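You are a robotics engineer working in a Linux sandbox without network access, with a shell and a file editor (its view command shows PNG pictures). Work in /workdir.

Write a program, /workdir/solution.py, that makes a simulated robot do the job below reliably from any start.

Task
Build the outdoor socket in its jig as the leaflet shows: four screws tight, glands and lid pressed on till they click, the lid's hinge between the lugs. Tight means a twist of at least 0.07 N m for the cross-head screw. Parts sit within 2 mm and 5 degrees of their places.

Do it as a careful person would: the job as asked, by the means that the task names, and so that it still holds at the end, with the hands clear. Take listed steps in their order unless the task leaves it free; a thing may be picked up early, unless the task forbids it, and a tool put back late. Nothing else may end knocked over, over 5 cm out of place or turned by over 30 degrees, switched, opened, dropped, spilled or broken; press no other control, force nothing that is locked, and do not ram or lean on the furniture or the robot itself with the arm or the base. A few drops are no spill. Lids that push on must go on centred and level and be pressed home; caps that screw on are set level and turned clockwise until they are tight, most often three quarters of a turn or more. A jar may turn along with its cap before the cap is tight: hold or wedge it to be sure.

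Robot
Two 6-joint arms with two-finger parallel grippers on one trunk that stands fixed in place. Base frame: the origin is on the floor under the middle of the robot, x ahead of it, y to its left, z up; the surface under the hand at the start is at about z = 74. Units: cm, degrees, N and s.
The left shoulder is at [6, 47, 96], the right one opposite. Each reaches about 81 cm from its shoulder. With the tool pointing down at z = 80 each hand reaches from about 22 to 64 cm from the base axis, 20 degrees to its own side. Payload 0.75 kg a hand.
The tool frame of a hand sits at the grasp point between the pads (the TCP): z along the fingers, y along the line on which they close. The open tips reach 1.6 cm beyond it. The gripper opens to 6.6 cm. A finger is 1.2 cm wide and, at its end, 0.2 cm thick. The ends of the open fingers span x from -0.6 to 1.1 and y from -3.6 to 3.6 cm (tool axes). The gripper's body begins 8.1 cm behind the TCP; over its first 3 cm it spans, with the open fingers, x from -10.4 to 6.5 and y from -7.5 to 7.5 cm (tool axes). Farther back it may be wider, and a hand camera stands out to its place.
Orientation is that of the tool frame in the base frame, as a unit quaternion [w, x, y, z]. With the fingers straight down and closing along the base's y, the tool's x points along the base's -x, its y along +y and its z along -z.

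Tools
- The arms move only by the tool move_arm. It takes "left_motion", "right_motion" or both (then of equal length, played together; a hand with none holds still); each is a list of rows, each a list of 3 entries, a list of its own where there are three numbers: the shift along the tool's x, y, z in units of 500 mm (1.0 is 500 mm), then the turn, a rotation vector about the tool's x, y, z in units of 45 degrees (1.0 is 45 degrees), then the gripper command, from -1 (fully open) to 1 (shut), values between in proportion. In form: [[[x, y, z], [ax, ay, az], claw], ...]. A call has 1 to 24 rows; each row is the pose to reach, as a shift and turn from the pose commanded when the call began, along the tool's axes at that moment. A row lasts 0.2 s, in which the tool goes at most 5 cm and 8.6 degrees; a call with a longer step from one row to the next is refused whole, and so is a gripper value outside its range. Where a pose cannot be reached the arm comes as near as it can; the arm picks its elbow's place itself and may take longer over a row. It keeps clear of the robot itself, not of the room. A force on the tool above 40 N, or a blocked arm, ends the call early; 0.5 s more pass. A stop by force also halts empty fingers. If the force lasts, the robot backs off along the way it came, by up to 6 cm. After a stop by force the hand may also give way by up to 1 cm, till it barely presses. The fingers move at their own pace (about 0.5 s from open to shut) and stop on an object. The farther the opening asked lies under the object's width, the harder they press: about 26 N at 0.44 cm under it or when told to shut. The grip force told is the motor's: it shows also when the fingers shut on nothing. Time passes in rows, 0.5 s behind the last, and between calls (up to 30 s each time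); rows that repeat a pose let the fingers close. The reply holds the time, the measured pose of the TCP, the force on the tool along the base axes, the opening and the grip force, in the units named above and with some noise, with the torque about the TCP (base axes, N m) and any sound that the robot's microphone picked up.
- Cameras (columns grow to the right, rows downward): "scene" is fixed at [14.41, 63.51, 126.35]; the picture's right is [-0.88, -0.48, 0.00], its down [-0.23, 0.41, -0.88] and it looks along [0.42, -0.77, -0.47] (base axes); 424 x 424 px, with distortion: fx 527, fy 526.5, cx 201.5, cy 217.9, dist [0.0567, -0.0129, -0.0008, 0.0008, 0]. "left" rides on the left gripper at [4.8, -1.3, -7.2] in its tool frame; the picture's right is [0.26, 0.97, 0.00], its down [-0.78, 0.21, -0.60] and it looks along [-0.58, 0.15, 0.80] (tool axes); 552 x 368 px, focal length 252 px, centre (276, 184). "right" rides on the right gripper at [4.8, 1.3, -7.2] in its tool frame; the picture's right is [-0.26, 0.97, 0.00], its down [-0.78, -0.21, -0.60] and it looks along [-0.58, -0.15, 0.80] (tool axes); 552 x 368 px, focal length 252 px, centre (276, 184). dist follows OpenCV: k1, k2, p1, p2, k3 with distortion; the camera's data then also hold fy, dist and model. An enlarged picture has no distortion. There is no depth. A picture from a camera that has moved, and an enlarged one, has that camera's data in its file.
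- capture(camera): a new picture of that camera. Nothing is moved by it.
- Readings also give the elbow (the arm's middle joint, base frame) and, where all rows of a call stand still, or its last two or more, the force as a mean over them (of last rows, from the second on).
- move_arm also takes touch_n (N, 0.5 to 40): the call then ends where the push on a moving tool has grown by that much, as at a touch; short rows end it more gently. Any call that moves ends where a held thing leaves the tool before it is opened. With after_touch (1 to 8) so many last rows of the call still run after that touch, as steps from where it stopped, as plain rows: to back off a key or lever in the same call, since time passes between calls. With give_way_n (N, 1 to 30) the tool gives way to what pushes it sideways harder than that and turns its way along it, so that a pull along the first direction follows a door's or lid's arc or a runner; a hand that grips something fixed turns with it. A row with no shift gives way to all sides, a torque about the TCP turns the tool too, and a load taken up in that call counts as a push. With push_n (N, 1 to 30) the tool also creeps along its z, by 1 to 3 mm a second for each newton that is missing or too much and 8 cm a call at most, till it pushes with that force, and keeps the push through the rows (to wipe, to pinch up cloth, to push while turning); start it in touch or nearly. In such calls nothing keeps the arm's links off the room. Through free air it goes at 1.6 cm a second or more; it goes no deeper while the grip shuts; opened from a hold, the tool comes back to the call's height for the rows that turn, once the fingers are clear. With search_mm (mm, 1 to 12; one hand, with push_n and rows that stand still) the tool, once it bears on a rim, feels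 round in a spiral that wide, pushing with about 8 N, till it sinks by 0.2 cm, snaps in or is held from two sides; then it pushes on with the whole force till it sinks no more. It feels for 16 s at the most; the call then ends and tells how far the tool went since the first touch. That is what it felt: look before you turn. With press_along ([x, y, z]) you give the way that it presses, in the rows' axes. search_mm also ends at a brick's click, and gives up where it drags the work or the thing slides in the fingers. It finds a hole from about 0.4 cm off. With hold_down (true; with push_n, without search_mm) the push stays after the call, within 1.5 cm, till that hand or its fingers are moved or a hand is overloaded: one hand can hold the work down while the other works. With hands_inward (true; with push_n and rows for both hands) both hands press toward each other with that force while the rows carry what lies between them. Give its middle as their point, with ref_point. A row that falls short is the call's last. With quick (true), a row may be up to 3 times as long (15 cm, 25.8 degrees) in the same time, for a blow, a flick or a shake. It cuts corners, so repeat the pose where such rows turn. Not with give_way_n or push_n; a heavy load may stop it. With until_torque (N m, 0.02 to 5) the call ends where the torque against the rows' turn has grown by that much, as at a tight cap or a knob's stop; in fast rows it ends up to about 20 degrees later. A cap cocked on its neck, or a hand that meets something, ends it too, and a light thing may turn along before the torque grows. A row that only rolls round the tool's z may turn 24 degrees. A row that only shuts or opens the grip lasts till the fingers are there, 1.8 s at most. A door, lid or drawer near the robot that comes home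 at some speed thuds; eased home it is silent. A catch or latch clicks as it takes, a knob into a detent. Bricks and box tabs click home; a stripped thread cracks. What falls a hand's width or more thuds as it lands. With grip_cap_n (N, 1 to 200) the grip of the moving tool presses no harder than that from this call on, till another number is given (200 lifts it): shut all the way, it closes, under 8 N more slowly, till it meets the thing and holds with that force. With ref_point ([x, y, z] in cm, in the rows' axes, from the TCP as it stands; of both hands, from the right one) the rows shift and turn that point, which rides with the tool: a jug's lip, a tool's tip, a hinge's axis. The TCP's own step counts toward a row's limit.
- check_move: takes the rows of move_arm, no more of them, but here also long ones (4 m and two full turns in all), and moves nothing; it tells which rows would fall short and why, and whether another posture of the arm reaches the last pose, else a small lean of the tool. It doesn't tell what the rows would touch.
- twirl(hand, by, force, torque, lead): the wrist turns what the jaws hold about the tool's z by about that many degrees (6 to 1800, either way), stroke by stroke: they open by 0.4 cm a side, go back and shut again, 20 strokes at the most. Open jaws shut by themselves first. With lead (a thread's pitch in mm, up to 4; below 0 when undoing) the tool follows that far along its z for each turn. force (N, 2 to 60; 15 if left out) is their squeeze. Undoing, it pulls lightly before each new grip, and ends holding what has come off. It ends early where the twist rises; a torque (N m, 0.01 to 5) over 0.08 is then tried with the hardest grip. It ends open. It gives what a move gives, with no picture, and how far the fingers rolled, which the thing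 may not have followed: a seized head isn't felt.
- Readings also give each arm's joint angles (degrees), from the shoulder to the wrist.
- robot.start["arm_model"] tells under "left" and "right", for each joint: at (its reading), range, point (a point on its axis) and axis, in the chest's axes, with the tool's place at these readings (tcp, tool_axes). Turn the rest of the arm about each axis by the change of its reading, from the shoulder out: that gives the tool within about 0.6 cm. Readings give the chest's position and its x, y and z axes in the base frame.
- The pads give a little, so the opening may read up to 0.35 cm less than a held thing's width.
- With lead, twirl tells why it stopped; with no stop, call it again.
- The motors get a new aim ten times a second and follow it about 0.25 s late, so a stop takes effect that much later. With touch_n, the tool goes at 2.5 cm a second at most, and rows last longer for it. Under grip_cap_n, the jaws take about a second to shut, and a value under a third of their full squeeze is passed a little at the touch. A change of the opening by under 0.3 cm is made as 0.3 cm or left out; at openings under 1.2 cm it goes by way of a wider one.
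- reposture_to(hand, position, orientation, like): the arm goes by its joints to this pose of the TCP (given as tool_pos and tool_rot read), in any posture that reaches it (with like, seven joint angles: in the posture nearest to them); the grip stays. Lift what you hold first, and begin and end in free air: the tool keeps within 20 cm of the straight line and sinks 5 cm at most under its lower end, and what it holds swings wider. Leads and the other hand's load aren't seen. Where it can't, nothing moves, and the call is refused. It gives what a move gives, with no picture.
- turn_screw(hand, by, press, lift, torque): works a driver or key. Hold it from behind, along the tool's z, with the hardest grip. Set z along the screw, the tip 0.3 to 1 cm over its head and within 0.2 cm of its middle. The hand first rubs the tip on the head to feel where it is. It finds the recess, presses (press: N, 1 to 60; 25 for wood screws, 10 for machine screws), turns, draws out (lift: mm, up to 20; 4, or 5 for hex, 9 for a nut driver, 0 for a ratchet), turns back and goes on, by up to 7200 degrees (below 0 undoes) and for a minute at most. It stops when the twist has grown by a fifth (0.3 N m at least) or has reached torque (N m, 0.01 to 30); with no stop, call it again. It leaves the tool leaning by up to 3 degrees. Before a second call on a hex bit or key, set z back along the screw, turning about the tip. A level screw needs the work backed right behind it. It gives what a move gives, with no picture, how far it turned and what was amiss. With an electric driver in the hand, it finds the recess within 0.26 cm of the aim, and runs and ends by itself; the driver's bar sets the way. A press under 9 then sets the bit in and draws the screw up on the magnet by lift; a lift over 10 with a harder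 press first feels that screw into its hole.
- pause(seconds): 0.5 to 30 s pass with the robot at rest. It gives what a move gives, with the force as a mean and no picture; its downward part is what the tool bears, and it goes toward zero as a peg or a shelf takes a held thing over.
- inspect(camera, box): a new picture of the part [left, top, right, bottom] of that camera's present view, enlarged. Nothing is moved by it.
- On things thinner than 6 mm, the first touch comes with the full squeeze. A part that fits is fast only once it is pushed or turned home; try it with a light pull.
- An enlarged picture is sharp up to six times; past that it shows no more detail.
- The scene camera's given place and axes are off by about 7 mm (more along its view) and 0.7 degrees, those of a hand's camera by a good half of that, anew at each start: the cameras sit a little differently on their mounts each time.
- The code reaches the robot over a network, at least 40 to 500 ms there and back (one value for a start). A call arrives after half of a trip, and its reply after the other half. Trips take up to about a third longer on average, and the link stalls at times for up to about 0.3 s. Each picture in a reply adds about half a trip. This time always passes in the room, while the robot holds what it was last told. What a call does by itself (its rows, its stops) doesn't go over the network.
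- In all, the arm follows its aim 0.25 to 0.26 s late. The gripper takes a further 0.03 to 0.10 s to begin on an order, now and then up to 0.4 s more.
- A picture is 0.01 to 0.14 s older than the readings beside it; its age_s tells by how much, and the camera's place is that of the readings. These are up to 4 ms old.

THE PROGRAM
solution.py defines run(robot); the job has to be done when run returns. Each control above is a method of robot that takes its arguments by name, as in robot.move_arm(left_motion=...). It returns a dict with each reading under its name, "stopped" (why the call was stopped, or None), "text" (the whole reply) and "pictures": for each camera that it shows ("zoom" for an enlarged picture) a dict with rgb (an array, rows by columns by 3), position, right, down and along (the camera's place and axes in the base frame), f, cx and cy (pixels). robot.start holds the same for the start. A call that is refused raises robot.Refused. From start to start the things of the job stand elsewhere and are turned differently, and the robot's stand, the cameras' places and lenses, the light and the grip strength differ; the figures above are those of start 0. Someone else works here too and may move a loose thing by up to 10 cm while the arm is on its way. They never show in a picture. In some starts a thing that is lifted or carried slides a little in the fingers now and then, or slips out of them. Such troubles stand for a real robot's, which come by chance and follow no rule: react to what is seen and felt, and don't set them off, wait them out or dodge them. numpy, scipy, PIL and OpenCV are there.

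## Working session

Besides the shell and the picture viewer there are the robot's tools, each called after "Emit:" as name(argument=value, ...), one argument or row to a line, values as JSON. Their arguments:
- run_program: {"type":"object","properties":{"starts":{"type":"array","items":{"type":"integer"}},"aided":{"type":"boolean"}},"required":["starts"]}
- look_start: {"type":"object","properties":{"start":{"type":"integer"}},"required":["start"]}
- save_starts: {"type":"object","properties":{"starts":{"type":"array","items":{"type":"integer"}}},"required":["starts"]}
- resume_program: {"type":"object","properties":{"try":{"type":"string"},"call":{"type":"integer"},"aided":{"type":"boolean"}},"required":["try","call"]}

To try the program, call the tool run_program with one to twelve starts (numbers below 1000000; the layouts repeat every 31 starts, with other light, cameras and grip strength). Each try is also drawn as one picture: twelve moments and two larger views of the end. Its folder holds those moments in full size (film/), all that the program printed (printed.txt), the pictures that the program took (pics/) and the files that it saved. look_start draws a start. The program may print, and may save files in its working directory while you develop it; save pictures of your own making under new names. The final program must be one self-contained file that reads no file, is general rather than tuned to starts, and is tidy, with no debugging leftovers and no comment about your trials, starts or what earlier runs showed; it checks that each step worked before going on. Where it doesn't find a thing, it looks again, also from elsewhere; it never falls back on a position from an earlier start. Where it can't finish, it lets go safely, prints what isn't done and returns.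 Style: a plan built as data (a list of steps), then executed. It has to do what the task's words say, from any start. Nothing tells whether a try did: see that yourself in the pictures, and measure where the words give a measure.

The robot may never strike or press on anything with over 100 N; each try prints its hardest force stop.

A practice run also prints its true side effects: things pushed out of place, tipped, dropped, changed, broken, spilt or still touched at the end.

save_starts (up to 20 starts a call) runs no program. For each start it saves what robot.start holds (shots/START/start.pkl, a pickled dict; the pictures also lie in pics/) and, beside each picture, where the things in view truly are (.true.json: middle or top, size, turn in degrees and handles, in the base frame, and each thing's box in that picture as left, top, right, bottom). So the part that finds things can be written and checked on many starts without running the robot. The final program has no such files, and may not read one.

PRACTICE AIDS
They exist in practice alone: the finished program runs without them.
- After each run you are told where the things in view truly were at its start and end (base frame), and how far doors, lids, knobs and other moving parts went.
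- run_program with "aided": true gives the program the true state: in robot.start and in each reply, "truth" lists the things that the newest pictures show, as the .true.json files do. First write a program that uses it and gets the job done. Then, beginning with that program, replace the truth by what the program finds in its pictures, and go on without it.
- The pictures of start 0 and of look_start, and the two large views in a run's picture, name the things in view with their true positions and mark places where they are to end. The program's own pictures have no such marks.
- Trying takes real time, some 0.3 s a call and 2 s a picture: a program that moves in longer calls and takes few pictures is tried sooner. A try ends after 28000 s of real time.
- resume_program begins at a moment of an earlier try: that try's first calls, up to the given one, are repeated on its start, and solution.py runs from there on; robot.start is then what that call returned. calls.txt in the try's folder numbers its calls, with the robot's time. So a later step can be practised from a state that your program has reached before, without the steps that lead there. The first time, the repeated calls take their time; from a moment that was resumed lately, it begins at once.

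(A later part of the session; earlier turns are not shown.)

```bash
cd /workdir; cat src/50_arm.py src/60_cell.py
```

```text
# ---------------------------------------------------------------- the arms

class Trouble(Exception):
    """A step did not go as it should."""


class Slipped(Trouble):
    """What the hand held has left it."""


OPEN = 6.6
TIP = np.array([0.375, 0, 1.6])          # between the fingers' ends, in the tool's frame
TOOL_AXES = np.array([[0.0, 0, 1], [0, 1, 0], [-1, 0, 0]])
# Joints: heading, upper arm's pitch, elbow's bend, forearm's roll, wrist's pitch, wrist's roll.
JOINT_LOW = np.array([-170, -175, 5, -175, -100, -175.0])
JOINT_HIGH = np.array([170, -9.2, 140, 175, 121, 175.0])
MARGINS = np.array([1, 1, 3, 2, 1, 2])                       # how much room to its limits each needs
EASY = np.array([0, -60, 60, 0, 60, 0.0])
FRICTION = np.array([0.35, 0.72, 0.5, 0.15, 0.2, 0.25])      # half of each joint's dead band
SAG = np.array([0, 0.65, -0.25, 0, 0.35, 0])                 # where each rests, from its aim
STIFFNESS = np.array([125.0, 440, 390, 100, 200, 60])        # N cm per degree
# How far the readings may be off: for each joint, for the shoulder's place, and for what is left over at the tool.
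ERRORS = np.array([0.7, 0.6, 0.6, 2.0, 1.6, 2.5, 0.6, 0.6, 0.2, 0.06, 0.06, 0.06, 0.25, 0.25, 0.25])


def about(axis, angle):
    c, s = math.cos(math.radians(angle)), math.sin(math.radians(angle))
    return np.array([[[1, 0, 0], [0, c, -s], [0, s, c]], [[c, 0, s], [0, 1, 0], [-s, 0, c]],
                     [[c, -s, 0], [s, c, 0], [0, 0, 1]]][axis])


class Arm:
    """One arm, steered by its joints so that their friction and softness can be made up for.

    The hand truly lies a little off the pose that the motors read.  A Kalman filter learns the
    `errors` behind that from what its camera sees.
    """

    def __init__(self, robot, side):
        self.robot, self.side = robot, side
        self.sign = 1 if side == 'right' else -1
        model = robot.start['arm_model'][side]
        points = np.array(model['point'])
        self.shoulder = points[1] + robot.start['chest position']
        self.upper, self.fore = norm(points[3] - points[1]), norm(points[5] - points[3])
        self.hand = norm(model['tcp'] - points[5])
        self.errors, self.covariance = np.zeros(len(ERRORS)), np.diag(ERRORS ** 2)
        self.held = self.grip = self.grasped = self.lifted = None
        self.heard = ''
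        self.read(robot.start)
        self.lens = Picture(robot.start['pictures'][side])
        self.camera = inv(self.reading) @ self.lens.T
        self.aim, self.sighted, self.claw = self.q.copy(), self.q, -1.0
        self.sag, self.way = SAG.copy(), np.zeros(6)

    # ---- kinematics

    def read(self, reply):
        w, x, y, z = reply[self.side + '_tool_rot']
        self.reading = pose(reply[self.side + '_tool_pos'], Rotation.from_quat([x, y, z, w]).as_matrix())
        wrist = np.array(reply[self.side + '_joint angles'][4:]) * (self.sign, 1, self.sign)
        self.q = min(self.postures(self.reading), key=lambda q: np.abs(wrap(q[3:] - wrist)).sum())
        self.width = reply[self.side + '_grip_width']
        self.force = np.array(reply.get(self.side + '_mean force', reply[self.side + '_wrist_force']))

    @property
    def T(self):
        return self.tool(self.q)

    def links(self, q):
        """The tool's pose as it would be read, and a point on each joint's axis with the axis."""
        base = about(2, q[0])
        elbow = self.shoulder + base @ about(1, q[1])[:, 0] * self.upper
        fore = base @ about(1, q[1] + q[2])
        wrist = elbow + fore[:, 0] * self.fore
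        rolled = fore @ about(0, q[3])
        hand = rolled @ about(1, q[4]) @ about(0, q[5])
        points = np.array([self.shoulder, self.shoulder, elbow, wrist, wrist, wrist])
        axes = np.array([Z, base[:, 1], base[:, 1], fore[:, 0], rolled[:, 1], hand[:, 0]])
        return pose(wrist + hand[:, 0] * self.hand, hand @ TOOL_AXES), points, axes

    def true_links(self, q):
        T, points, axes = self.links(q + self.errors[:6])
        return pose(self.errors[6:9]) @ T @ twist(self.errors[9:]), points + self.errors[6:9], axes

    def tool(self, q):
        return self.true_links(q)[0]

    def postures(self, reading):
        """The two sets of joint angles that give a reading, whether the joints allow them or not."""
        x, y, z = reading[:3, 3] - reading[:3, 2] * self.hand - self.shoulder
        c = (x * x + y * y + z * z - self.upper ** 2 - self.fore ** 2) / (2 * self.upper * self.fore)
        bend = math.acos(min(max(c, -1), 1))
        pitch = -math.atan2(z, math.hypot(x, y)) - math.atan2(
            self.fore * math.sin(bend), self.upper + self.fore * math.cos(bend))
        arm = [math.degrees(a) for a in (math.atan2(y, x), pitch, bend)]
        W = (about(2, arm[0]) @ about(1, arm[1] + arm[2])).T @ reading[:3, :3] @ TOOL_AXES.T
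        a, b, c = np.degrees([math.atan2(W[1, 0], -W[2, 0]), math.acos(min(max(W[0, 0], -1), 1)),
                              math.atan2(W[0, 1], W[0, 2])])
        return np.array([arm + [a, b, c], arm + [wrap(a + 180), -b, wrap(c + 180)]])

    def true_postures(self, T):
        return self.postures(pose(-self.errors[6:9]) @ T @ twist(-self.errors[9:])) - self.errors[:6]

    def solve(self, T, near=EASY, spare=0.0):
        """Joint angles for a tool pose, the wrist as near to `near` as may be; None if there are none."""
        both = self.true_postures(T)
        return min(both[self.leeway(both) > spare], key=lambda q: np.abs(q - near)[3:] @ (1, 1, 0.3), default=None)

    def nearest(self, T, q):
        """Joint angles near q for a tool pose; the hand leans a little about its fingers' ends if it must.  None if that fails."""
        def miss(p):
            return untwist(inv(T @ pose(TIP)) @ self.tool(p) @ pose(TIP)) * (1, 1, 1, 0.03, 0.03, 0.03)

        found = self.solve(T, q)
        if found is None or np.abs(found - q).max() > 40:
            low, high = JOINT_LOW + 0.2 * MARGINS, JOINT_HIGH - 0.2 * MARGINS
            found = least_squares(lambda p: np.r_[miss(p), 0.002 * (p - q)], np.clip(q, low + 0.01, high - 0.01), bounds=(low, high)).x
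        return found if norm(miss(found)) < 0.3 else None

    def through(self, poses, spare=0.0):
        """Joint angles for tool poses that lie near each other, all with the wrist bent the same way; None if there are none."""
        def strain(way):
            return np.abs(way[0] - EASY)[3:] @ (1, 1, 0.3) + 100 * max(3 - self.leeway(way).min(), 0)

        ways = np.stack([self.true_postures(T) for T in poses], 1)
        good = (self.leeway(ways).min(1) > spare) & (np.abs(ways - ways[:, :1]).max((1, 2)) < 45)
        return min(ways[good], key=strain, default=None)

    @staticmethod
    def leeway(q):
        return (np.minimum(q - JOINT_LOW, JOINT_HIGH - q) / MARGINS).min(-1)

    def line(self, T, step=1.0, q=None):
        """Joint angles along the straight way to a pose."""
        path = [self.q if q is None else q]
        start = self.tool(path[0])
        d = untwist(inv(start) @ T)
        count = int(np.ceil(max(norm(d[:3]) / step, norm(d[3:]) / (3 * step), 1e-3)))
        for k in range(1, count + 1):
            path.append(self.nearest(start @ twist(d * k / count), path[-1]))
            if path[-1] is None or np.abs(path[-1] - path[-2]).max() > 40:
                raise Trouble('the %s arm cannot go straight to where it should' % self.side)
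        return path[1:]

    def give(self, q, force, point):
        """How far the joints yield to a force that the tool exerts at a point of its frame."""
        T, points, axes = self.links(q)
        return np.sum(axes * np.cross(apply(T, point) - points, force), 1) / STIFFNESS

    @staticmethod
    def apart(a, b):
        return np.abs(a - b) @ (1, 1, 0.6, 0.3, 0.3, 0.2)

    def off(self, T, point=TIP):
        """From where a point of the tool would be at pose T to where it is."""
        return apply(self.T, point) - apply(T, point)

    # ---- errors of the readings

    def slopes(self, frame, q):
        """How each error shifts and turns a frame that rides with the tool, in that frame's own axes."""
        T, points, axes = self.true_links(q)
        turns = np.vstack([axes, np.zeros((6, 3)), T[:3, :3].T])
        shifts = np.radians(np.cross(turns, frame[:3, 3] - np.vstack([points, np.tile(T[:3, 3], (9, 1))])))
        shifts[6:12] = np.vstack([np.eye(3), T[:3, :3].T])
        return np.hstack([shifts @ frame[:3, :3], turns @ frame[:3, :3]]).T

    def doubt(self, frame, q=None):
        """Covariance of the pose in which the hand will find a frame of the room."""
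        H = self.slopes(frame, self.q if q is None else q)
        return H @ self.covariance @ H.T

    def age(self):
        """What is left over at the tool holds only near the posture in which it was seen."""
        kept = np.r_[np.full(9, 0.99995), np.full(6, 0.85 * math.exp(-self.apart(self.q, self.sighted) / 40))]
        self.covariance = self.covariance * np.outer(kept, kept) + np.diag((1 - kept ** 2) * ERRORS ** 2)
        self.errors, self.sighted = self.errors * kept, self.q

    def forget(self):
        self.covariance = self.covariance + np.diag(0.05 * ERRORS ** 2)

    def correct(self, seen, noise, known, loose, limit=60):
        """Learns from a thing that is `seen` in the tool's frame and `known` in the room, each with its covariance.

        Gives the thing's likeliest pose; None if the two differ by more than `limit` times their variance.
        """
        before, P = self.errors, self.covariance
        for _ in range(3):
            H = self.slopes(self.T @ seen, self.q)
            miss = untwist(inv(self.T @ seen) @ known) + H @ (self.errors - before)
            weight = inv(H @ P @ H.T + noise + loose)
            self.errors = before + P @ H.T @ weight @ miss
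        print('    chi %.1f' % (miss @ weight @ miss), miss.round(2), np.sqrt(np.diag(noise)).round(2), self.errors[:9].round(1))  # DEV
        if miss @ weight @ miss > limit:
            self.errors = before
            return None
        self.covariance = P - P @ H.T @ weight @ H @ P
        return known @ twist(-loose @ weight @ miss)

    # ---- moves

    def rows(self, aims):
        start = inv(self.links(self.aim)[0])
        steps = [untwist(start @ self.links(q)[0]) for q in aims]
        for last, d in zip(steps, steps[1:]):
            d[3:] = min(d[3:], d[3:] - 360 * unit(d[3:]), key=lambda turn: norm(turn - last[3:]))
        return {self.side + '_motion': [[(d[:3] / 50).tolist(), (d[3:] / 45).tolist(), float(self.claw)]
                                        for d in steps]}

    def allowed(self, path):
        """Whether the robot lets the arm along a path, which it is told most closely where the wrist is nearly straight."""
        length = np.cumsum([1 + 40 / (abs(q[4]) + 4) for q in path])
        marks = np.unique(np.searchsorted(length, np.linspace(0, length[-1], 25)[1:]))
        return 'short' not in self.robot.check_move(**self.rows([path[k] for k in marks]))['text']

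    def send(self, aims, rest=1, **options):
        """Has the motors run through these joint angles.  Tells why they stopped early, if so."""
        path = [self.aim]
        for q in aims:
            for pieces in itertools.count(1):
                piece = [path[-1] + (q - path[-1]) * k / pieces for k in range(pieces + 1)]
                tools = [self.links(p)[0] for p in piece]
                steps = np.array([untwist(inv(a) @ b) for a, b in zip(tools, tools[1:])])
                if norm(steps[:, :3], axis=1).max() < 4.5 and norm(steps[:, 3:], axis=1).max() < 8:
                    break
            path += piece[1:]
        path = path[1:] + path[-1:] * rest
        for part in np.array_split(path, (len(path) + 23) // 24):
            reply = self.robot.move_arm(**self.rows(part), **options)
            self.read(reply)
            self.aim = part[-1].copy()
            self.heard += reply['text']
            if reply['stopped']:
                self.aim = self.q.copy()
            if self.held and self.width < max(self.grasped - 0.6, self.grasped / 2):
                lost, self.held = self.held, None
                lost.T = self.T @ self.grip
                lost.lose(fallen=True)
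                raise Slipped('the %s slipped out of the fingers' % lost.name)
            if reply['stopped']:
                return reply['stopped']
            if 'out of reach' in reply['text']:
                self.reset()
                raise Trouble('the %s arm fell short of a pose' % self.side)
        return None

    def reset(self):
        """Makes the pose that is commanded the one that is read."""
        x, y, z, w = Rotation.from_matrix(self.reading[:3, :3]).as_quat()
        self.aim = self.q.copy()
        with contextlib.suppress(self.robot.Refused):
            self.read(self.robot.reposture_to(hand=self.side, position=self.reading[:3, 3].tolist(),
                                              orientation=[w, x, y, z]))

    def follow(self, path, learn=0.6, rest=1, **options):
        """Runs the joints along a path, each aimed ahead by its friction and its sag."""
        start, last, aims = self.q, self.q, []
        way = np.where(np.abs(path[-1] - start) > 0.05, np.sign(path[-1] - start), 0)
        for k, q in enumerate(path):
            moving = np.abs(q - last) > 0.25
            way = np.where(moving, np.sign(q - last), way)
            last = np.where(moving, q, last)
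            aims += [p + way * FRICTION - self.sag for p in ([start, q] if k == 0 else [q])]
        stopped = self.send(aims, rest, **options)
        if not stopped:
            moved = np.abs(np.array(path) - start).max(0) > 0.3
            self.sag += learn * np.clip(self.q - path[-1], -1.5, 1.5) * moved
        self.way = way
        return stopped

    def go(self, T, step=1.0, **options):
        return self.follow(self.line(T, step), **options)

    def settle(self, T, way=-Z, point=TIP, within=0.08, depth=0.2, tries=6):
        """Comes to rest at T with every joint last turned as it will turn when going on along `way`.

        Tells whether a point of the tool got to `within` of its place across that way, and to `depth` along it.
        """
        q = self.line(T)[-1]
        back = self.line(pose(-way * 0.7) @ T, q=q)[-1] - q
        back = np.where(back < 0, -1, 1) * np.maximum(np.abs(back), 0.4)
        for attempt in range(tries):
            lead = self.line(self.tool(q + back))
            stopped = self.follow(lead + [q + back * k for k in (1, 0.65, 0.35, 0.15, 0)], learn=max(0.8 / (1 + attempt / 2), 0.3), rest=2)
            if stopped:
                raise Trouble('the %s arm was stopped: %s' % (self.side, stopped))
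            if self.near(T, way, point, within, depth):
                return True
        return False

    def near(self, T, way, point, within, depth):
        off = self.off(T, point)
        return norm(np.cross(off, way)) < within and abs(off @ way) < depth

    def feel(self, T, way, beyond, point=TIP, force=3.0, step=0.2):
< truncated lines 298-459 >
...the socket.  `seat` is its place in the jig; it comes there along its axis from `lift` away.

    `waists` are heights on its axis about which it may be pinched from any side; the second serves when it is upside down.
    """

    def __init__(self, name, shape, height, colour, period, tumbles, seat, lift, ways, waists, squeeze=200, gap=0.15):
        super().__init__(name, shape, height, colour, period, tumbles)
        self.seat, self.lift, self.grips, self.waists, self.squeeze, self.gap = seat, lift, ways, waists, squeeze, gap
        self.round = shape in (GLAND, SCREW)
        self.misfit = (0.2, 0.25, 3.0)         # how far it may seem off its seat: across, in height and turned
        self.chance = np.random.default_rng(0)

    def alike(self, T):
        """The poses that are as good as T."""
        return [T @ turned(Z * a) for a in np.arange(0, 360, 7.5 if self.round else self.period)]

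    def ease(self, play, drops=(0.0,), gap=0.12, cost=0.0):
        """Has the fingers open by no more than `play` at the seat, and stop where they are still `gap` off the box."""
        for grip in self.grips:
            grip.loose = grip.width + play
            cloud = apply(grip.T, np.vstack([hand_cloud(w, 1)[:, :3] for w in (grip.width, grip.loose)]))
            grip.drop = next((d for d in drops if BOX.distance(apply(self.seat, cloud + Z * d)).min() > gap), drops[-1])
            grip.drop_cost = cost * (grip.drop ** 2 - drops[0] ** 2)

    def pinches(self, waist):
        """Grips on whatever stands out most at a waist as the part lies now.  They only serve to move it."""
        axis = min(self.T[:3, :3].T, key=lambda a: abs(a[2]))
        frame = inv(self.T) @ flat(*apply(self.T, Z * waist), math.degrees(math.atan2(axis[1], axis[0])))
        points, found = apply(inv(frame), self.skin), []
        for lean, flipped in itertools.product(LEANS[::2] + LEANS[-1:], (True, False)):
            z, ahead, sides = max(points[:, 2].min() + 0.1 + lean / 130, -0.15), min(lean / 80, 0.4), []
            for heading in range(0, 360, 15):
                x, y, depth = apply(inv(Grip(0, 0, z, heading, lean, flipped, ahead, 0, 0).T), points).T
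                back = TIP[2] - depth
                caught = (back > -0.08) & (x > -0.25 - 0.36 * back) & (x < 1.0 + 0.205 * back)
                sides.append([(y * s * (-1) ** flipped - 0.1 * np.maximum(back, 0))[caught].max() for s in (1, -1)])
            widths = np.sum(sides, 1)
            for k in np.nonzero(widths < OPEN - 0.22)[0]:
                grip = Grip(widths[k], min(widths[k] + 1.2, OPEN), z, 15 * k, lean, flipped, ahead, (sides[k][0] - sides[k][1]) / 2, 1)
                grip.T = frame @ grip.T
                grip.rough = bool(k % 6 or widths[k] > min(widths[k - 1], widths[k + 1]) + 0.05)
                if grip.rough or self.round:
                    grip.least = max(widths.min() - 1.5, 0.3)
                    grip.cost += grip.rough + 0.7 * (widths[k] - widths.min())
                grip.cost += 4 * max(widths[k] - 6, 0) + self.chance.uniform(0, 0.5)    # so that another one gets its turn if this one fails
                found.append(grip)
        return found


@functools.lru_cache(maxsize=32)
def hand_cloud(opening, sign):
    """Balls (x, y, z, radius) that cover the gripper, in the tool's frame."""
    balls = []
    for back in np.r_[0:4.6:0.3, 5, 5.8, 7]:
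        xs = np.linspace(max(-0.11 - 0.36 * back, -2.8), 0.86 + 0.205 * back + 0.8 * (back > 4.6), 3)
        ys = np.linspace(min(0.1 * back, 0.6), min(0.23 + 0.432 * back, 2.7), 2 + (back > 1.5))
        balls += [(x, s * (opening / 2 + y), 1.6 - back, 0) for x in xs for s in (-1, 1) for y in ys]
    balls += [(x, y, z, 0.8) for x in (-1.6, 2.4) for y in np.linspace(-7, 7, 11) for z in (-7.4, -8.8)]
    balls += [(x, y, z, 1.0) for x, z in ((-6, -8.9), (-7.9, -8.9), (-9.7, -8.9), (-10.6, -10.6), (-10, -12.8), (-7, -12.8))
              for y in (-2, 0, 2)]
    balls += [(-1, 0, z, 4.2) for z in (-11.5, -14.5, -17.5, -20)] + [(5, 1.3 * sign, -7.7, 2.0)]
    return np.array(balls)


class Bench:
    """The two arms among the things, and how they get about without touching any."""

    def __init__(self, robot):
        self.robot = robot
        self.left, self.right = self.arms = Arm(robot, 'left'), Arm(robot, 'right')
        sides, around = (0, 90, 180, 270), range(0, 360, 10)
        faces = [0 * X, 90 * X, 90 * Y, 180 * X]
        self.jig = Thing('jig', JIG, PLATE, 'dark', 90)
        self.stand = Thing('stand', STAND, TABLE + 1.3, 'brown')
        self.driver = Thing('electric driver', DRIVER, TABLE + 0.6, 'blue')
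        self.driver.pad, self.driver.focus, self.driver.lift = 0.4, DRIVER.points[DRIVER.points[:, 2] < 12], BORE_DEPTH + 1
        self.block = Thing('tool block', BLOCK, TABLE + 7)
        self.bore = Thing('hole in the tool block', BORE, TABLE + 7, period=0)
        self.hole = Thing('screw hole', SCREW_HOLE, PLATE + FLANGE, period=0)
        self.rest = Thing('gasket rest', REST, TABLE + 1.3)
        self.rest.pad = 0.15
        self.box = Part('box', BOX, TABLE, 'white', 180, faces, np.eye(4), 7.2,
                        grips(6.0, OPEN, 3.9, sides, LEANS, (0, 0.8), plain=0.6) +
                        grips(6.0, OPEN, 4.3, sides, (29, 33, 36, 40), (0.8, 1.2), plain=0.6, cost=0.5), (3.8, 1.2), gap=0.1)
        self.strip = Part('terminal strip', STRIP, TABLE, 'white', 180, faces, pose(Z * 0.3), 6.5,
                          grips(1.5, 2.8, 1.17, (0, 180), LEANS + (12, 18, 25), (0, 0.7, 1.0, 1.3), plain=0.3) +
                          grips(3.4, 4.6, 0.6, (90, 270), LEANS, cost=1.0), (0.9,), gap=0.0)
        nut = [g for z, cost in ((0.6, 0), (0.72, 0.6), (0.84, 1.6))
               for g in grips(2.28, 3.0, z, (0,), (30, 37, 44, 51, 58, 64), (0.13,), cost=cost)]
        self.glands = [Part(side + ' gland', GLAND, TABLE + 1.3, 'white', 60, np.outer((0, 69, 91, 136, 180), X),
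                            pose((0, 3 * s, GLAND_HEIGHT), rot(X * -90 * s)), 2.2, nut, (0.6,), gap=0.05)
                       for side, s in (('right', -1), ('left', 1))]
        self.gasket = Part('gasket', GASKET, TABLE + 1.3, 'dark', 90, faces[:1], pose(Z * BOX_HEIGHT), 2.5,
                           grips(0.42, 1.5, -0.15, sides, LEANS, asides=(-2.8, 2.8), plain=0.3), (), 10)
        self.insert = Part('insert', INSERT, TABLE + 2.9, 'blue', 360, [0 * X, 71 * X, -71 * X, 71 * Y, -71 * Y, 180 * X],
                           pose(Z * (BOX_HEIGHT + 0.2)), 4.8,
                           past(INSERT.solids[-2:], grips(4.62, 5.8, 0.75, around, LEANS, plain=0.3)), (1.0, -0.7))
        self.lid = Part('lid', LID, TABLE, 'blue', 360, faces[::3], pose(Z * FLANGE), 3.0,
                        past(LID.solids[1:], grips(5.3, OPEN, 0.35, around, LEANS, plain=0.3)), (0.55,), gap=0.0)
        head = [g for z, cost in ((-0.4, 0), (-0.3, 0.8)) for g in grips(0.9, 1.6, z, (0,), LEANS[1:], cost=cost) if not g.flipped]
        self.screws = [Part('screw %d' % (k + 1), SCREW, TABLE + 2.2, 'white', 0, [81 * X],
                            pose((HOLE * sx, HOLE * sy, FLANGE + 0.8)), 2.6, head, (-0.3,), 12, gap=0.02)
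                       for k, (sx, sy) in enumerate([(1, 1), (1, -1), (-1, 1), (-1, -1)])]
        self.strip.ease(0.45, np.arange(0.65, 4, 0.05), 0.1, cost=2)
        self.gasket.ease(1.0, np.arange(0.2, 1, 0.05), cost=8)
        self.glands[0].ease(0.35)
        self.screws[0].ease(0.4, (0.4,))
        self.hole.clarity, self.strip.misfit, self.lid.misfit = 0.55, (0.25, 0.2, 4), (0.25, 0.4, 9)
        for screw in self.screws:
            screw.clarity, screw.misfit = 0.4, (0.25, 0.3, 20)
        self.stand.hold([(t, pose(p)) for t, p in zip(self.glands + self.screws, GLAND_PLACES + SCREW_PLACES)])
        for part, place in self.stand.holds:
            part.sunk = [pose(Z * place[2, 3])]
        self.driver.hold([(self.block, pose(Z * BORE_DEPTH))])
        self.bore.holds = [(self.block, np.eye(4))]
        self.gasket.hold([(self.rest, np.eye(4))])
        self.things = [self.jig, self.stand, self.driver, self.box, self.insert, self.lid, self.gasket, self.strip,
                       *self.glands, *self.screws, self.block, self.rest]

    def other(self, arm):
        return self.left if arm is self.right else self.right

    def placed(self, *but):
        """The things that are known to lie somewhere."""
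        return [t for t in self.things if t.T is not None and t not in but and all(t is not arm.held for arm in self.arms)]

    @staticmethod
    def balls(arm, q, opening, carried=True):
        T, (_, _, elbow, wrist, _, _), _ = arm.true_links(q)
        cloud = hand_cloud(round(opening, 1), arm.sign)
        parts = [np.c_[apply(T, cloud[:, :3]), cloud[:, 3]], np.c_[np.linspace(wrist, elbow, 7)[1:], np.full(6, 4.5)]]
        if carried and arm.held:
            parts.append(np.c_[apply(T @ arm.grip, arm.held.spots), np.full(len(arm.held.spots), 0.3)])
        return np.vstack(parts)

    @staticmethod
    def room(balls, obstacles, tips=True):
        """The least gap between the balls and the table, the back of the bench, the trunk or an obstacle."""
        P, r = balls[:, :3], balls[:, 3]
        low = P[:, 2] - TABLE - r + (not tips) * (r == 0) * 5
        back, trunk = BACK + 0.3 * (P[:, 2] - TABLE) - P[:, 0] - r, (P[:, ::2] - TRUNK).max(1) - r
        gap = min(low.min(), back.min(), trunk.min(), 5.0)
        for thing in obstacles:
            near = norm(P - thing.middle, axis=1) < thing.radius + thing.pad + r + max(gap, 0)
            if near.any():
                gap = min(gap, (thing.shape.distance(apply(inv(thing.T), P[near])) - r[near]).min() - thing.pad)
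        return gap

    def crowding(self, arm, path, margin, limit):
        """By how much the arm comes nearer to anything than `margin` (less at both ends); counted up to `limit`."""
        obstacles = self.placed()
        other = self.other(arm)
        theirs = cKDTree(self.balls(other, other.q, other.width)[:, :3])

        def gap(q):
            balls = self.balls(arm, q, arm.width)
            return min(self.room(balls, obstacles), (theirs.query(balls[::4, :3])[0] - balls[::4, 3]).min() - 6)

        ends = [(q, gap(q)) for q in (path[0], path[-1])]
        worst = 0.0
        for q in path[1:-1:3] + path[2:-1:3] + path[3:-1:3]:
            worst = max(worst, min([margin] + [g - 0.25 + 0.08 * np.abs(q - end).max() for end, g in ends]) - gap(q))
            if worst > limit:
                break
        return worst

    @staticmethod
    def leg(start, end):
        """Joint angles from one posture to another.  The forearm does not roll while the wrist is nearly straight."""
        count = int(np.abs((end - start) * (1, 1, 0.7, 0.4, 0.4, 0.3)).max() / 1.6) + 1
        path = np.linspace(start, end, count + 1)[1:]
        share = np.cumsum(np.clip(np.abs(path[:, 4]) - 12, 0.01, 12))
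        path[:, 3::2] = start[3::2] + np.outer(share / share[-1], (end - start)[3::2])
        return list(path)

    def paths(self, arm, goal, margin):
        """Paths of joint angles to a posture: those with room to spare, and after them the least narrow ones."""
        narrow, limit = [], 0.5
        for route in self.routes(arm, goal):
            if any(q is None for q in route):
                continue
            path = [arm.q]
            for q in route:
                path += self.leg(path[-1], q)
            lack = self.crowding(arm, path, margin, limit)
            if lack == 0:
                yield path
            elif lack < limit:
                narrow, limit = [path] + narrow, lack
        yield from narrow

    def exits(self, arm, q):
        """Postures a short straight way off this one, first those that have most room on the way."""
        T, obstacles, found = arm.tool(q), self.placed(), []
        for way in [-T[:3, 2], *unit(np.array([w for w in itertools.product((0, -1, 1), (0, -1, 1), (1, 0)) if any(w)]))]:
            stops = [(arm.solve if way[2] < 1 else arm.nearest)(pose(way * d) @ T, q) for d in (0.6, 1.2, 2.5, 4)]
            if all(p is not None and np.abs(p - q).max() < 45 for p in stops):
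                gaps = [min(self.room(self.balls(arm, p, arm.width), obstacles), 2.5) for p in stops]
                found.append((np.dot(gaps, (4, 2, 1, 1)) + 0.3 * way[2], stops[-1]))
        return [p for _, p in sorted(found, key=lambda f: -f[0])] or [q]

    def routes(self, arm, goal):
        """Ways to a posture, the plainest first: each is a list of postures to pass."""
        def raised(q, reach):
            T = arm.tool(q)
            inward = unit((arm.shoulder - T[:3, 3]) * (1, 1, 0))
            return arm.solve(pose((Z * draw.uniform(0, 1) + inward * draw.uniform(0, 0.7)) * reach) @ T, q)

        yield [goal]
        ends, draw = [self.exits(arm, q) for q in (arm.q, goal)], np.random.default_rng(0)
        yield [ends[0][0], ends[1][0], goal]
        for k in range(400):
            first, last = (exits[min(draw.geometric(0.5), len(exits)) - 1] for exits in ends)
            middle = [raised(q, min(4 + k / 3, 22)) for q in (first, last)]
            if k > 50 and k % 2:
                via = (first + last) / 2 + draw.normal(size=6) * (15, 15, 15, 35, 25, 35) - (0, 18, 0, 0, 0, 0)
                middle.insert(1, np.clip(via, JOINT_LOW + 5, JOINT_HIGH - 5))
            yield [first, *middle, last, goal]

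    def travel(self, arm, T, *onward, margin=2.0):
        """Takes the hand through free air to a posture, or to a pose from which it can go `onward` to others."""
        way = [T] if np.ndim(T) == 1 else arm.through([T, *onward])
        if way is None:
            raise Trouble('the %s arm does not reach where it should' % arm.side)
        other = self.other(arm)
        if norm(np.linspace(arm.T, arm.tool(way[0]), 6)[1:, :3, 3] - other.T[:3, 3], axis=1).min() < 32 and not other.held:
            self.park(other)
        self.transit(arm, way[0], margin)

    def transit(self, arm, goal, margin):
        for path in itertools.islice(self.paths(arm, goal, margin), 12):
            if arm.allowed(path[1:]):
                stopped = arm.follow(path[1:2] + path[2:-3:2] + path[max(len(path) - 3, 2):], rest=2)
                if stopped:
                    raise Trouble('the %s arm was stopped on its way: %s' % (arm.side, stopped))
                return
        raise Trouble('there is no free way for the %s arm' % arm.side)

    def open_hand(self, arm, opening):
        """Sets the opening of an empty hand, after backing off from whatever its fingers would meet."""
        for _ in range(3):
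            if self.room(self.balls(arm, arm.q, opening), self.placed()) < 0.3:
                arm.follow(self.leg(arm.q, self.exits(arm, arm.q)[0]), rest=2)
        arm.jaws(opening)

    def park(self, arm):
        T = pose((28, -30 * arm.sign, 106), pointing(20 * arm.sign, 5))
        if norm(arm.off(T)) > 4:
            self.transit(arm, arm.solve(T), 2.0)
```

```bash
cd /workdir; cat src/70_eyes.py
```

```text
# ---------------------------------------------------------------- looking

# Where a hand goes to look over the bench: side, TCP, heading and lean.
LOOKOUTS = [('right', (33, -12, 105), 0, 0), ('right', (36, -27, 106), 0, 0), ('left', (33, 12, 105), 0, 0),
            ('left', (38, 25, 104), 0, 0), ('right', (42, -8, 103), 10, 8), ('left', (46, 12, 103), -10, 8),
            ('right', (26, -14, 106), 0, -10), ('left', (25, 20, 106), 0, -10), ('left', (34, 4, 102), -30, 10),
            ('right', (34, -4, 102), 35, 10), ('right', (32, -24, 105), -25, 5), ('left', (34, 26, 104), 25, 5)]
STARES = [(23, True), (35, True), (10, True), (0, False), (15, False), (30, False)]    # the hand's lean, and its being flipped
CONTRASTS = {'white': ('slate', 'brown', 'blue'), 'blue': ('slate', 'brown', 'white', 'steel'), 'dark': ('white',), 'brown': ()}


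def colour_masks(rgb, table):
    """Which pixels are blue, white, dark or brown beside the table's wood."""
    c = np.log(rgb + 8)
    c -= np.median(c[table], 0)
    cool, light, green = c[..., 2] - c[..., 0], c[..., 1], c[..., 2] - c[..., 1]
    blue = (cool > 1.0) & (green > 0.55)
    return {'blue': blue, 'white': (cool > 0.22) & (light > -0.55) & ~blue,
            'dark': (cool > 0) & (light < -0.55) & ~blue,
            'brown': (light < -0.5) & (c[..., 0] - light > 0.03) & (cool < 0.45)}


class Eyes(Bench):
    """Finds the things in the pictures of the hands' cameras."""

    def calibrate(self, arm):
        """Finds how the camera sits on the hand from the fingers' outline, against the brightest that was behind it."""
        data = dict(self.robot.start['pictures'][arm.side])
        for k, (_, position, heading, lean) in enumerate(look for look in LOOKOUTS if look[0] == arm.side):
            self.travel(arm, pose(position, pointing(heading, lean)))
            data['rgb'] = np.maximum(data['rgb'], self.snap(arm).rgb)
            fit = refine(Picture(data), make_fingers(OPEN), inv(arm.camera), prior=spread(0.6, 1.0, 0.6, 0.6),
                         widths=(14, 10, 7, 4, 2, 1, 0.8), spacing=2)
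            print('  calib', arm.side, fit.score, untwist(inv(arm.camera) @ inv(fit.T)))  # DEV
            if fit.score > 0.95 - 0.04 * k and norm(rotvec(fit.T @ arm.camera)) < 2:
                arm.camera = inv(fit.T)
                return
        raise Trouble('the %s fingers do not show clearly' % arm.side)

    def snap(self, arm, points=None, margin=0.5):
        """A new picture, enlarged on these points."""
        box = np.r_[0, 0, arm.lens.size]
        if points is not None:
            C = apply(inv(arm.T @ arm.camera), points)
            u = np.clip(arm.lens.pixels(C), 0, arm.lens.size)
            half = (u.max(0) - u.min(0)) / 2 + margin * arm.lens.f / max(C[:, 2].mean(), 3)
            half = np.clip((half / arm.lens.size).max(), 1 / 12, 0.5) * arm.lens.size
            middle = np.clip((u.max(0) + u.min(0)) / 2, half, arm.lens.size - half)
            box = np.r_[middle - half, middle + half]
        return Picture(self.robot.inspect(camera=arm.side, box=[int(round(v)) for v in box])['pictures']['zoom'])

    def around(self, arm, thing, T):
        """The shapes that may hide a thing at T or lie behind it, in the camera's frame."""
        view = inv(arm.T @ arm.camera)
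        shapes = [(make_fingers(round(arm.width, 2)), inv(arm.camera))]
        sight = apply(view @ T, thing.shape.centre)
        things = [(t, t.T) for t in self.placed(*(t for t, _ in thing.holds))]
        for t, place in things + [(a.held, a.T @ a.grip) for a in self.arms if a.held]:
            centre = apply(view @ place, t.shape.centre)
            spans = np.degrees(t.radius / norm(centre) + thing.radius / norm(sight))
            if t is not thing and angle_between(centre, sight) < 1.2 * spans:
                shapes.append((t.shape, view @ place))
        return shapes

    def match(self, arm, pic, thing, guesses, reach, prior):
        """The pose within `reach` of one of the guesses that suits the picture best, in the camera's frame."""
        view = inv(arm.T @ arm.camera)
        scale = pic.f / max(apply(view @ guesses[0], thing.shape.centre)[2], 3)
        grain = float(np.clip(0.03 * thing.radius * scale, 1, 6))
        fine = max(0.028 * scale, 1.2)
        others = self.around(arm, thing, guesses[0])
        look = LYING_SCREW if thing.shape is SCREW and abs(guesses[0][2, 2]) < 0.5 else thing.look
        starts = [(view @ T, view @ T) for T in guesses]
        width = max(0.6 * reach * scale, 2)
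        if width > 2.5 * grain or len(guesses) > 3:
            starts = sweep(pic, look, [T for T, _ in starts], reach * scale, others, grain, keep=3)
            width = 2.2 * grain
        widths = np.geomspace(width, max(0.6 * grain, 1), 3)
        fits = [(refine(pic, look, T, others, prior, mean, widths), mean) for T, mean in starts]
        if not fits:
            return Fit(view @ guesses[0])
        best, mean = max(fits, key=lambda f: f[0].score * f[0].count / (f[0].count + 15))
        best = refine(pic, look, best.T, others, prior, mean, (max(0.35 * grain, fine), fine), spacing=3)
        if len(guesses) > 1 and best.score > 0.4:
            quarters = [best.T @ turned(Z * a) for a in range(0, thing.period, 90)]
            best = max([refine(pic, look, T, others, prior, T, (2 * fine, fine), 3) for T in quarters],
                       key=lambda f: f.evidence, default=best)
        whole = pic.pixels(apply(best.T, thing.spots))
        hidden = cast(others, pic.rays(whole))[0] < apply(best.T, thing.shape.centre)[2] - thing.radius
        best.shown, best.merit = np.mean(pic.holds(whole) & ~hidden), best.evidence / (thing.radius * scale)
        return best

    @staticmethod
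    def play(thing, slack, turn):
        """Covariance of a thing's pose, if it may have slid by `slack` and turned by `turn`."""
        sway = 0.1 if thing.fixed else 6 if thing.askew else 1
        return inv(spread(slack / 2 + 0.01, 0.04 * sway, 0.4 * sway, turn / 2 + 0.05, thing.up))

    def anchor(self, arm, thing, fit):
        """Corrects the arm by what is known of a thing's pose, and a loose thing's pose by the arm.

        Gives False if a fixed thing is seen where it cannot be.
        """
        seen, noise = arm.camera @ fit.T, inv(fit.info + 1e-4 * np.eye(6))
        now, eye = arm.T @ seen, (arm.T @ arm.camera)[:3, 3]
        if not thing.period:                   # screws and holes are too small to show their distance
            place = eye + (now[:3, 3] - eye) * (thing.T[2, 3] - eye[2]) / (now[2, 3] - eye[2])
            thing.put(pose(place, levelled(now, thing.up) if thing.tumbled else thing.T))
            return True
        if thing.fixed:
            agrees = arm.correct(seen, noise, thing.T, self.play(thing, 0, 0)) is not None
            if not agrees:
                arm.forget()
            return agrees
        known = levelled(pose(np.r_[now[:2, 3], thing.T[2, 3]], now), thing.up)
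        likeliest = arm.correct(seen, noise, known, self.play(thing, 40, 100))
        thing.put(now if likeliest is None else likeliest)
        return True

    def locate(self, arm, thing, slack=0.0, turn=0.0):
        """Looks at a thing that should lie within `slack` cm and `turn` degrees of where it is thought to."""
        arm.age()
        doubt = arm.doubt(thing.T)
        reach = 3 * blur(doubt) + slack
        pic = self.snap(arm, apply(thing.T, thing.look.points), reach + 0.2)
        yaws = np.arange(-(turn // 8), turn // 8 + 1) * 8 if thing.period or thing.tumbled else [0]
        prior = inv(3 * doubt + self.play(thing, slack, turn))
        if thing.tumbled and not thing.period:
            prior += spread(np.inf, 0.05, np.inf, np.inf, thing.up)
        fit = self.match(arm, pic, thing, thing.spun(thing.T, yaws), reach, prior)
        enough = min(0.36 + 0.08 * reach + (not thing.fixed), thing.sure)
        return fit.score >= enough and fit.count >= 35 and self.anchor(arm, thing, fit)

    def regard(self, arm, slack=0.1, turn=1.0):
        """Looks how the part lies in the fingers."""
        thing, T = arm.held, arm.T @ arm.grip
        pic = self.snap(arm, apply(T, thing.focus), 0.7)
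        fit = self.match(arm, pic, thing, [T], 2 * slack, spread(slack, slack, turn, turn))
        if fit.score < SURE + 0.05:
            moved = self.match(arm, pic, thing, [T], 0.8, spread(0.4, 0.4, 8, 8))
            between_fingers = abs(apply(arm.camera @ moved.T @ inv(arm.grip), TIP)[1]) < 0.25
            if between_fingers and moved.evidence > fit.evidence + 0.08 * fit.count:
                fit = moved
        found = fit.score > SURE and fit.count > 40
        if found:
            arm.grip = arm.camera @ fit.T
        return found

    def ground(self, places, thing):
        """The height at which a thing would come to lie at each of these places."""
        eye = np.array([45, 0, 1000.0])
        below = [(t.shape, pose(-eye) @ t.T) for t in (self.jig, self.stand, self.block, self.box, self.insert)
                 if t in self.placed(thing)]
        return eye[2] + (TABLE - eye[2]) * np.minimum(cast(below, at_height(places, TABLE) - eye)[0], 1)

    def spots(self, arm, pic, thing):
        """Places on the bench where the picture has a patch of the thing's colour and size."""
        view, cell = inv(arm.T @ arm.camera), 0.5
        grid = np.stack(np.meshgrid(np.arange(20, BACK, cell), np.arange(-44, 44, cell), indexing='ij'), -1)

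        def pixels(z):
            return pic.pixels(apply(view, np.dstack([grid, np.broadcast_to(z, grid.shape[:2])])))

        rays = pic.rays(np.mgrid[2:pic.size[1]:4, 2:pic.size[0]:4].reshape(2, -1).T[:, ::-1])
        _, material, owner = cast([(make_fingers(round(arm.width, 2)), inv(arm.camera))] +
                                  [(t.shape, view @ t.T) for t in self.placed(thing) if t.colour], rays)
        hidden = (owner >= 0) & ~np.isin(material, [MATERIAL[m] for m in CONTRASTS[thing.colour] if thing.fallen])
        hidden = cv2.dilate(hidden.reshape((pic.size[1] + 1) // 4, -1).astype(np.uint8), np.ones((3, 3)))
        hidden = cv2.resize(hidden, tuple(pic.size), interpolation=cv2.INTER_NEAREST) > 0
        u = pixels(TABLE)
        u = u[pic.holds(u)].astype(int)
        u = u[~hidden[u[:, 1], u[:, 0]]]
        if len(u) < 50:
            return []
        mask = colour_masks(pic.smooth, (u[:, 1], u[:, 0]))[thing.colour] & ~hidden
        if thing.fallen:
            body, base = apply(thing.rests[0], thing.shape.points), self.ground(grid.reshape(-1, 2), thing)
        else:
            body, base = thing.shape.solids[0].points, np.full(grid.size // 2, thing.height)
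        base = base.reshape(grid.shape[:2])
        u = pixels(base + body[:, 2].mean()).astype(np.float32)
        top = cv2.remap(mask.astype(np.float32), u[..., 0], u[..., 1], cv2.INTER_LINEAR)
        size = np.sqrt(np.prod(np.ptp(body[:, :2], axis=0))) / cell
        top = cv2.morphologyEx(top, cv2.MORPH_CLOSE, np.ones((int(min(size, 10)) | 1,) * 2), borderValue=0)
        patch = cv2.GaussianBlur(top, (0, 0), 0.35 * size) - 0.8 * cv2.GaussianBlur(top, (0, 0), 0.9 * size)
        if thing.fallen:
            patch /= 1 + (norm(grid - thing.last_seen[:2], axis=2) / 25) ** 2
        found = []
        while len(found) < 5 and patch.max() > (0.05 if thing.fallen else 0.09):
            best = np.unravel_index(patch.argmax(), patch.shape)
            patch[norm(grid - grid[best], axis=2) < max(size * cell, 2)] = 0
            found.append(flat(*grid[best], base[best]))
        return found

    def likely(self, arm, pic, thing):
        """Poses at which a wide picture may show the thing, the best first."""
        fits = [self.match(arm, pic, thing, thing.facings(T, 12), 1 + 0.4 * thing.radius, spread(3, 1.5, 3, 10))
                for T in self.spots(arm, pic, thing)]
        fits = sorted((f for f in fits if f.shown > 0.6 and f.score > 0.4), key=lambda f: -f.score)
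        return [arm.T @ arm.camera @ f.T for f in fits[:2]]

    def discover(self, arm, pic, thing):
        """Looks for a thing in a wide picture, and makes sure of it in an enlarged one."""
        for T in self.likely(arm, pic, thing):
            close = self.snap(arm, apply(T, thing.shape.points), 1.2)
            fit = self.match(arm, close, thing, thing.facings(T, 10), 1.0, inv(3 * arm.doubt(T) + inv(spread(3, 3, 1, 10))))
            seen = arm.T @ arm.camera @ fit.T
            upright = angle_between(seen[:3, 2], Z) < 10 and abs(seen[2, 3] - thing.height) < 3.5
            if fit.score > SURE and fit.shown > 0.6 and upright:
                fit.T = fit.T @ turned(Z * (wrap(yaw_of(seen), thing.period) - yaw_of(seen)))
                thing.T = pose(Z * thing.height)
                if thing is self.jig:
                    self.square_up(arm, fit)
                else:
                    self.anchor(arm, thing, fit)
                return

    def leaning(self, arm, pic, thing, poses, reach):
        """The best fit for a thing that hangs askew on something, and so lies higher than it would in one of these poses."""
        def askew(T):
            middle = apply(T, thing.shape.centre)
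            sight = middle - (arm.T @ arm.camera)[:3, 3]
            return [pose(middle + sight / sight[2] * 0.4 * thing.radius, rot(np.r_[tilt, 0])) @ pose(-middle) @ F
                    for tilt in np.vstack([ring(15, 6), ring(32, 10)]) for F in thing.facings(T, 18)]

        prior = spread(2, 2, 12, 12)
        fit = max((self.match(arm, pic, thing, askew(T), reach, prior) for T in poses), key=lambda f: f.evidence)
        seen, centre = arm.T @ arm.camera @ fit.T, thing.shape.centre
        sides = [seen @ pose(centre, R) @ pose(-centre) for R in Rotation.create_group('O').as_matrix()] * (thing is self.box)
        return max([fit] + [self.match(arm, pic, thing, [side], 0.6, prior) for side in sides], key=lambda f: f.evidence)

    def lying(self, arm, thing, spot, rests):
        """Looks how a thing lies near a spot.  Gives the best fit, and which of these rests it is in, unless it is askew."""
        def clear(fit):
            return fit.evidence > 0.42 * fit.count and fit.shown > 0.6 and fit.merit > 1.2 * thing.clarity

        reach = 1 + 0.3 * thing.radius
        pic = self.snap(arm, apply(spot, prism(ring(thing.radius, 8), 0, thing.radius)), reach)
        fits = [(self.match(arm, pic, thing, thing.facings(spot @ rest, 12), reach,
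                            spread(2, thing.radius ** 2 / 20, 1.5, 10, rest[2, :3])), rest) for rest in rests]
        fit, rest = max(fits, key=lambda f: f[0].evidence)
        beside = self.room(np.array([[*spot[:2, 3], TABLE + 1, 0]]), self.placed(), False) < 0.8 * thing.radius
        if beside and not clear(fit):
            askew = self.leaning(arm, pic, thing, [spot @ rest for rest in rests], reach)
            if clear(askew) and askew.evidence > fit.evidence + 0.05 * askew.count:
                return askew, None
        return fit, rest

    def recover(self, arm, pic, thing):
        """Looks for a part that may have fallen on any of its sides, on top of something or into its seat.

        If it does not show well enough, gives the place that is worth a better look, if any.
        """
        def middle(fit):
            return apply(arm.T @ arm.camera @ fit.T, thing.shape.centre)

        seat, thing.askew = self.jig.T @ thing.seat, True
        spots = [(spot, thing.rests + thing.sunk) for spot in self.spots(arm, pic, thing)]
        if seat[2, 2] > 0.9 and norm((seat[:3, 3] - thing.last_seen)[:2]) < 10:
            spots.insert(1, (seat, [np.eye(4)]))
        best, rest = Fit(np.eye(4)), None
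        for spot, rests in spots:
            fit, found = self.lying(arm, thing, spot, rests)
            twin = any(t.shape is thing.shape and norm(t.middle - middle(fit)) < 0.7 * thing.radius for t in self.placed())
            if fit.merit > best.merit and not twin:
                best, rest = fit, None if spot is seat else found
            if best.merit > 2 * thing.clarity:
                break
        if best.merit < 1.2 * thing.sure or best.shown < 0.6:
            return middle(best) if best.merit > 0.5 * thing.sure else None
        thing.T = seen = arm.T @ arm.camera @ best.T
        if rest is not None:
            rest = max(thing.alike(rest), key=lambda alike: alike[2, :3] @ seen[2, :3])
            height = min(TABLE, *self.ground(thing.middle[None, :2], thing), key=lambda z: abs(z + rest[2, 3] - seen[2, 3]))
            thing.T = pose(Z * height) @ rest
            self.anchor(arm, thing, best)
        return None

    def viewpoints(self, point, distance):
        """Arms with postures from which their cameras look down on a point from different sides, the steepest first."""
        found, best = [], []
        for arm, (lean, flipped), heading in itertools.product(self.arms, STARES, range(-60, 91, 30)):
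            R = pointing(heading * arm.sign, lean) @ rot(Z * 180 * flipped)
            sight = R @ arm.camera[:3, :3] @ unit(np.array([0, -0.25, 1]))
            q = arm.solve(pose(point - distance * sight - R @ arm.camera[:3, 3], R), spare=5)
            if q is not None and not arm.held and self.room(self.balls(arm, q, OPEN), self.placed()) > 2.5:
                found.append((angle_between(sight, -Z) + 0.1 * arm.apart(q, arm.q), sight, arm, q))
        for view in sorted(found, key=lambda f: f[0]):
            if all(angle_between(view[1], other[1]) > 20 for other in best):
                best.append(view)
        return [view[2:] for view in best[:2]]

    def search(self, things):
        """Looks over the bench from one place after another, first where they were last, till all of these things are found."""
        def lost():
            return [t for t in things if t.T is None]

        places = [t.last_seen for t in lost() if t.last_seen is not None]
        views = [view for place in places for view in self.viewpoints(place, 26)]
        views += [(getattr(self, side), pose(position, pointing(heading, lean))) for side, position, heading, lean in LOOKOUTS]
        while views and lost():
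            arm, view = views.pop(0)
            if not arm.held and arm.claw > -1:
                self.open_hand(arm, OPEN)
            self.travel(arm, view)
            arm.age()
            if self.jig.fixed and self.in_view(arm, self.jig, arm.T) > 0.45:
                self.locate(arm, self.jig)
            pic = self.snap(arm)
            for thing in (t for t in things if t.T is None):
                hint = (self.recover if thing.fallen else self.discover)(arm, pic, thing)
                if hint is not None and len(places) < 5 and all(norm(hint - place) > 4 for place in places[1:]):
                    places.append(hint)
                    views[:0] = self.viewpoints(hint, 19)
        for thing in lost():
            thing.fallen = bool(thing.rests) and thing.last_seen is not None
            thing.losses += 1
        if lost():
            raise Trouble('could not find the ' + ', the '.join(t.name for t in lost()))

    def square_up(self, arm, fit):
        """Takes the jig, which is bolted square to the bench, as the measure of all places and directions."""
        seen, self.jig.fixed = arm.camera @ fit.T, True
        found = arm.correct(seen, inv(fit.info), flat(*(arm.T @ seen)[:2, 3], PLATE), self.play(self.jig, 40, 0), np.inf)
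        self.jig.T = flat(*found[:2, 3], PLATE)

    @staticmethod
    def in_view(arm, thing, tool):
        """The share of a thing that the camera sees past the fingers and what they hold, with the tool at that pose."""
        points = apply(inv(tool @ arm.camera) @ thing.T, thing.spots)
        shapes = [(make_fingers(round(arm.width, 2)), inv(arm.camera))]
        shapes += [(arm.held.shape, inv(arm.camera) @ arm.grip)] if arm.held else []
        return np.mean(arm.lens.holds(arm.lens.pixels(points)) & (cast(shapes, points)[2] < 0))
```

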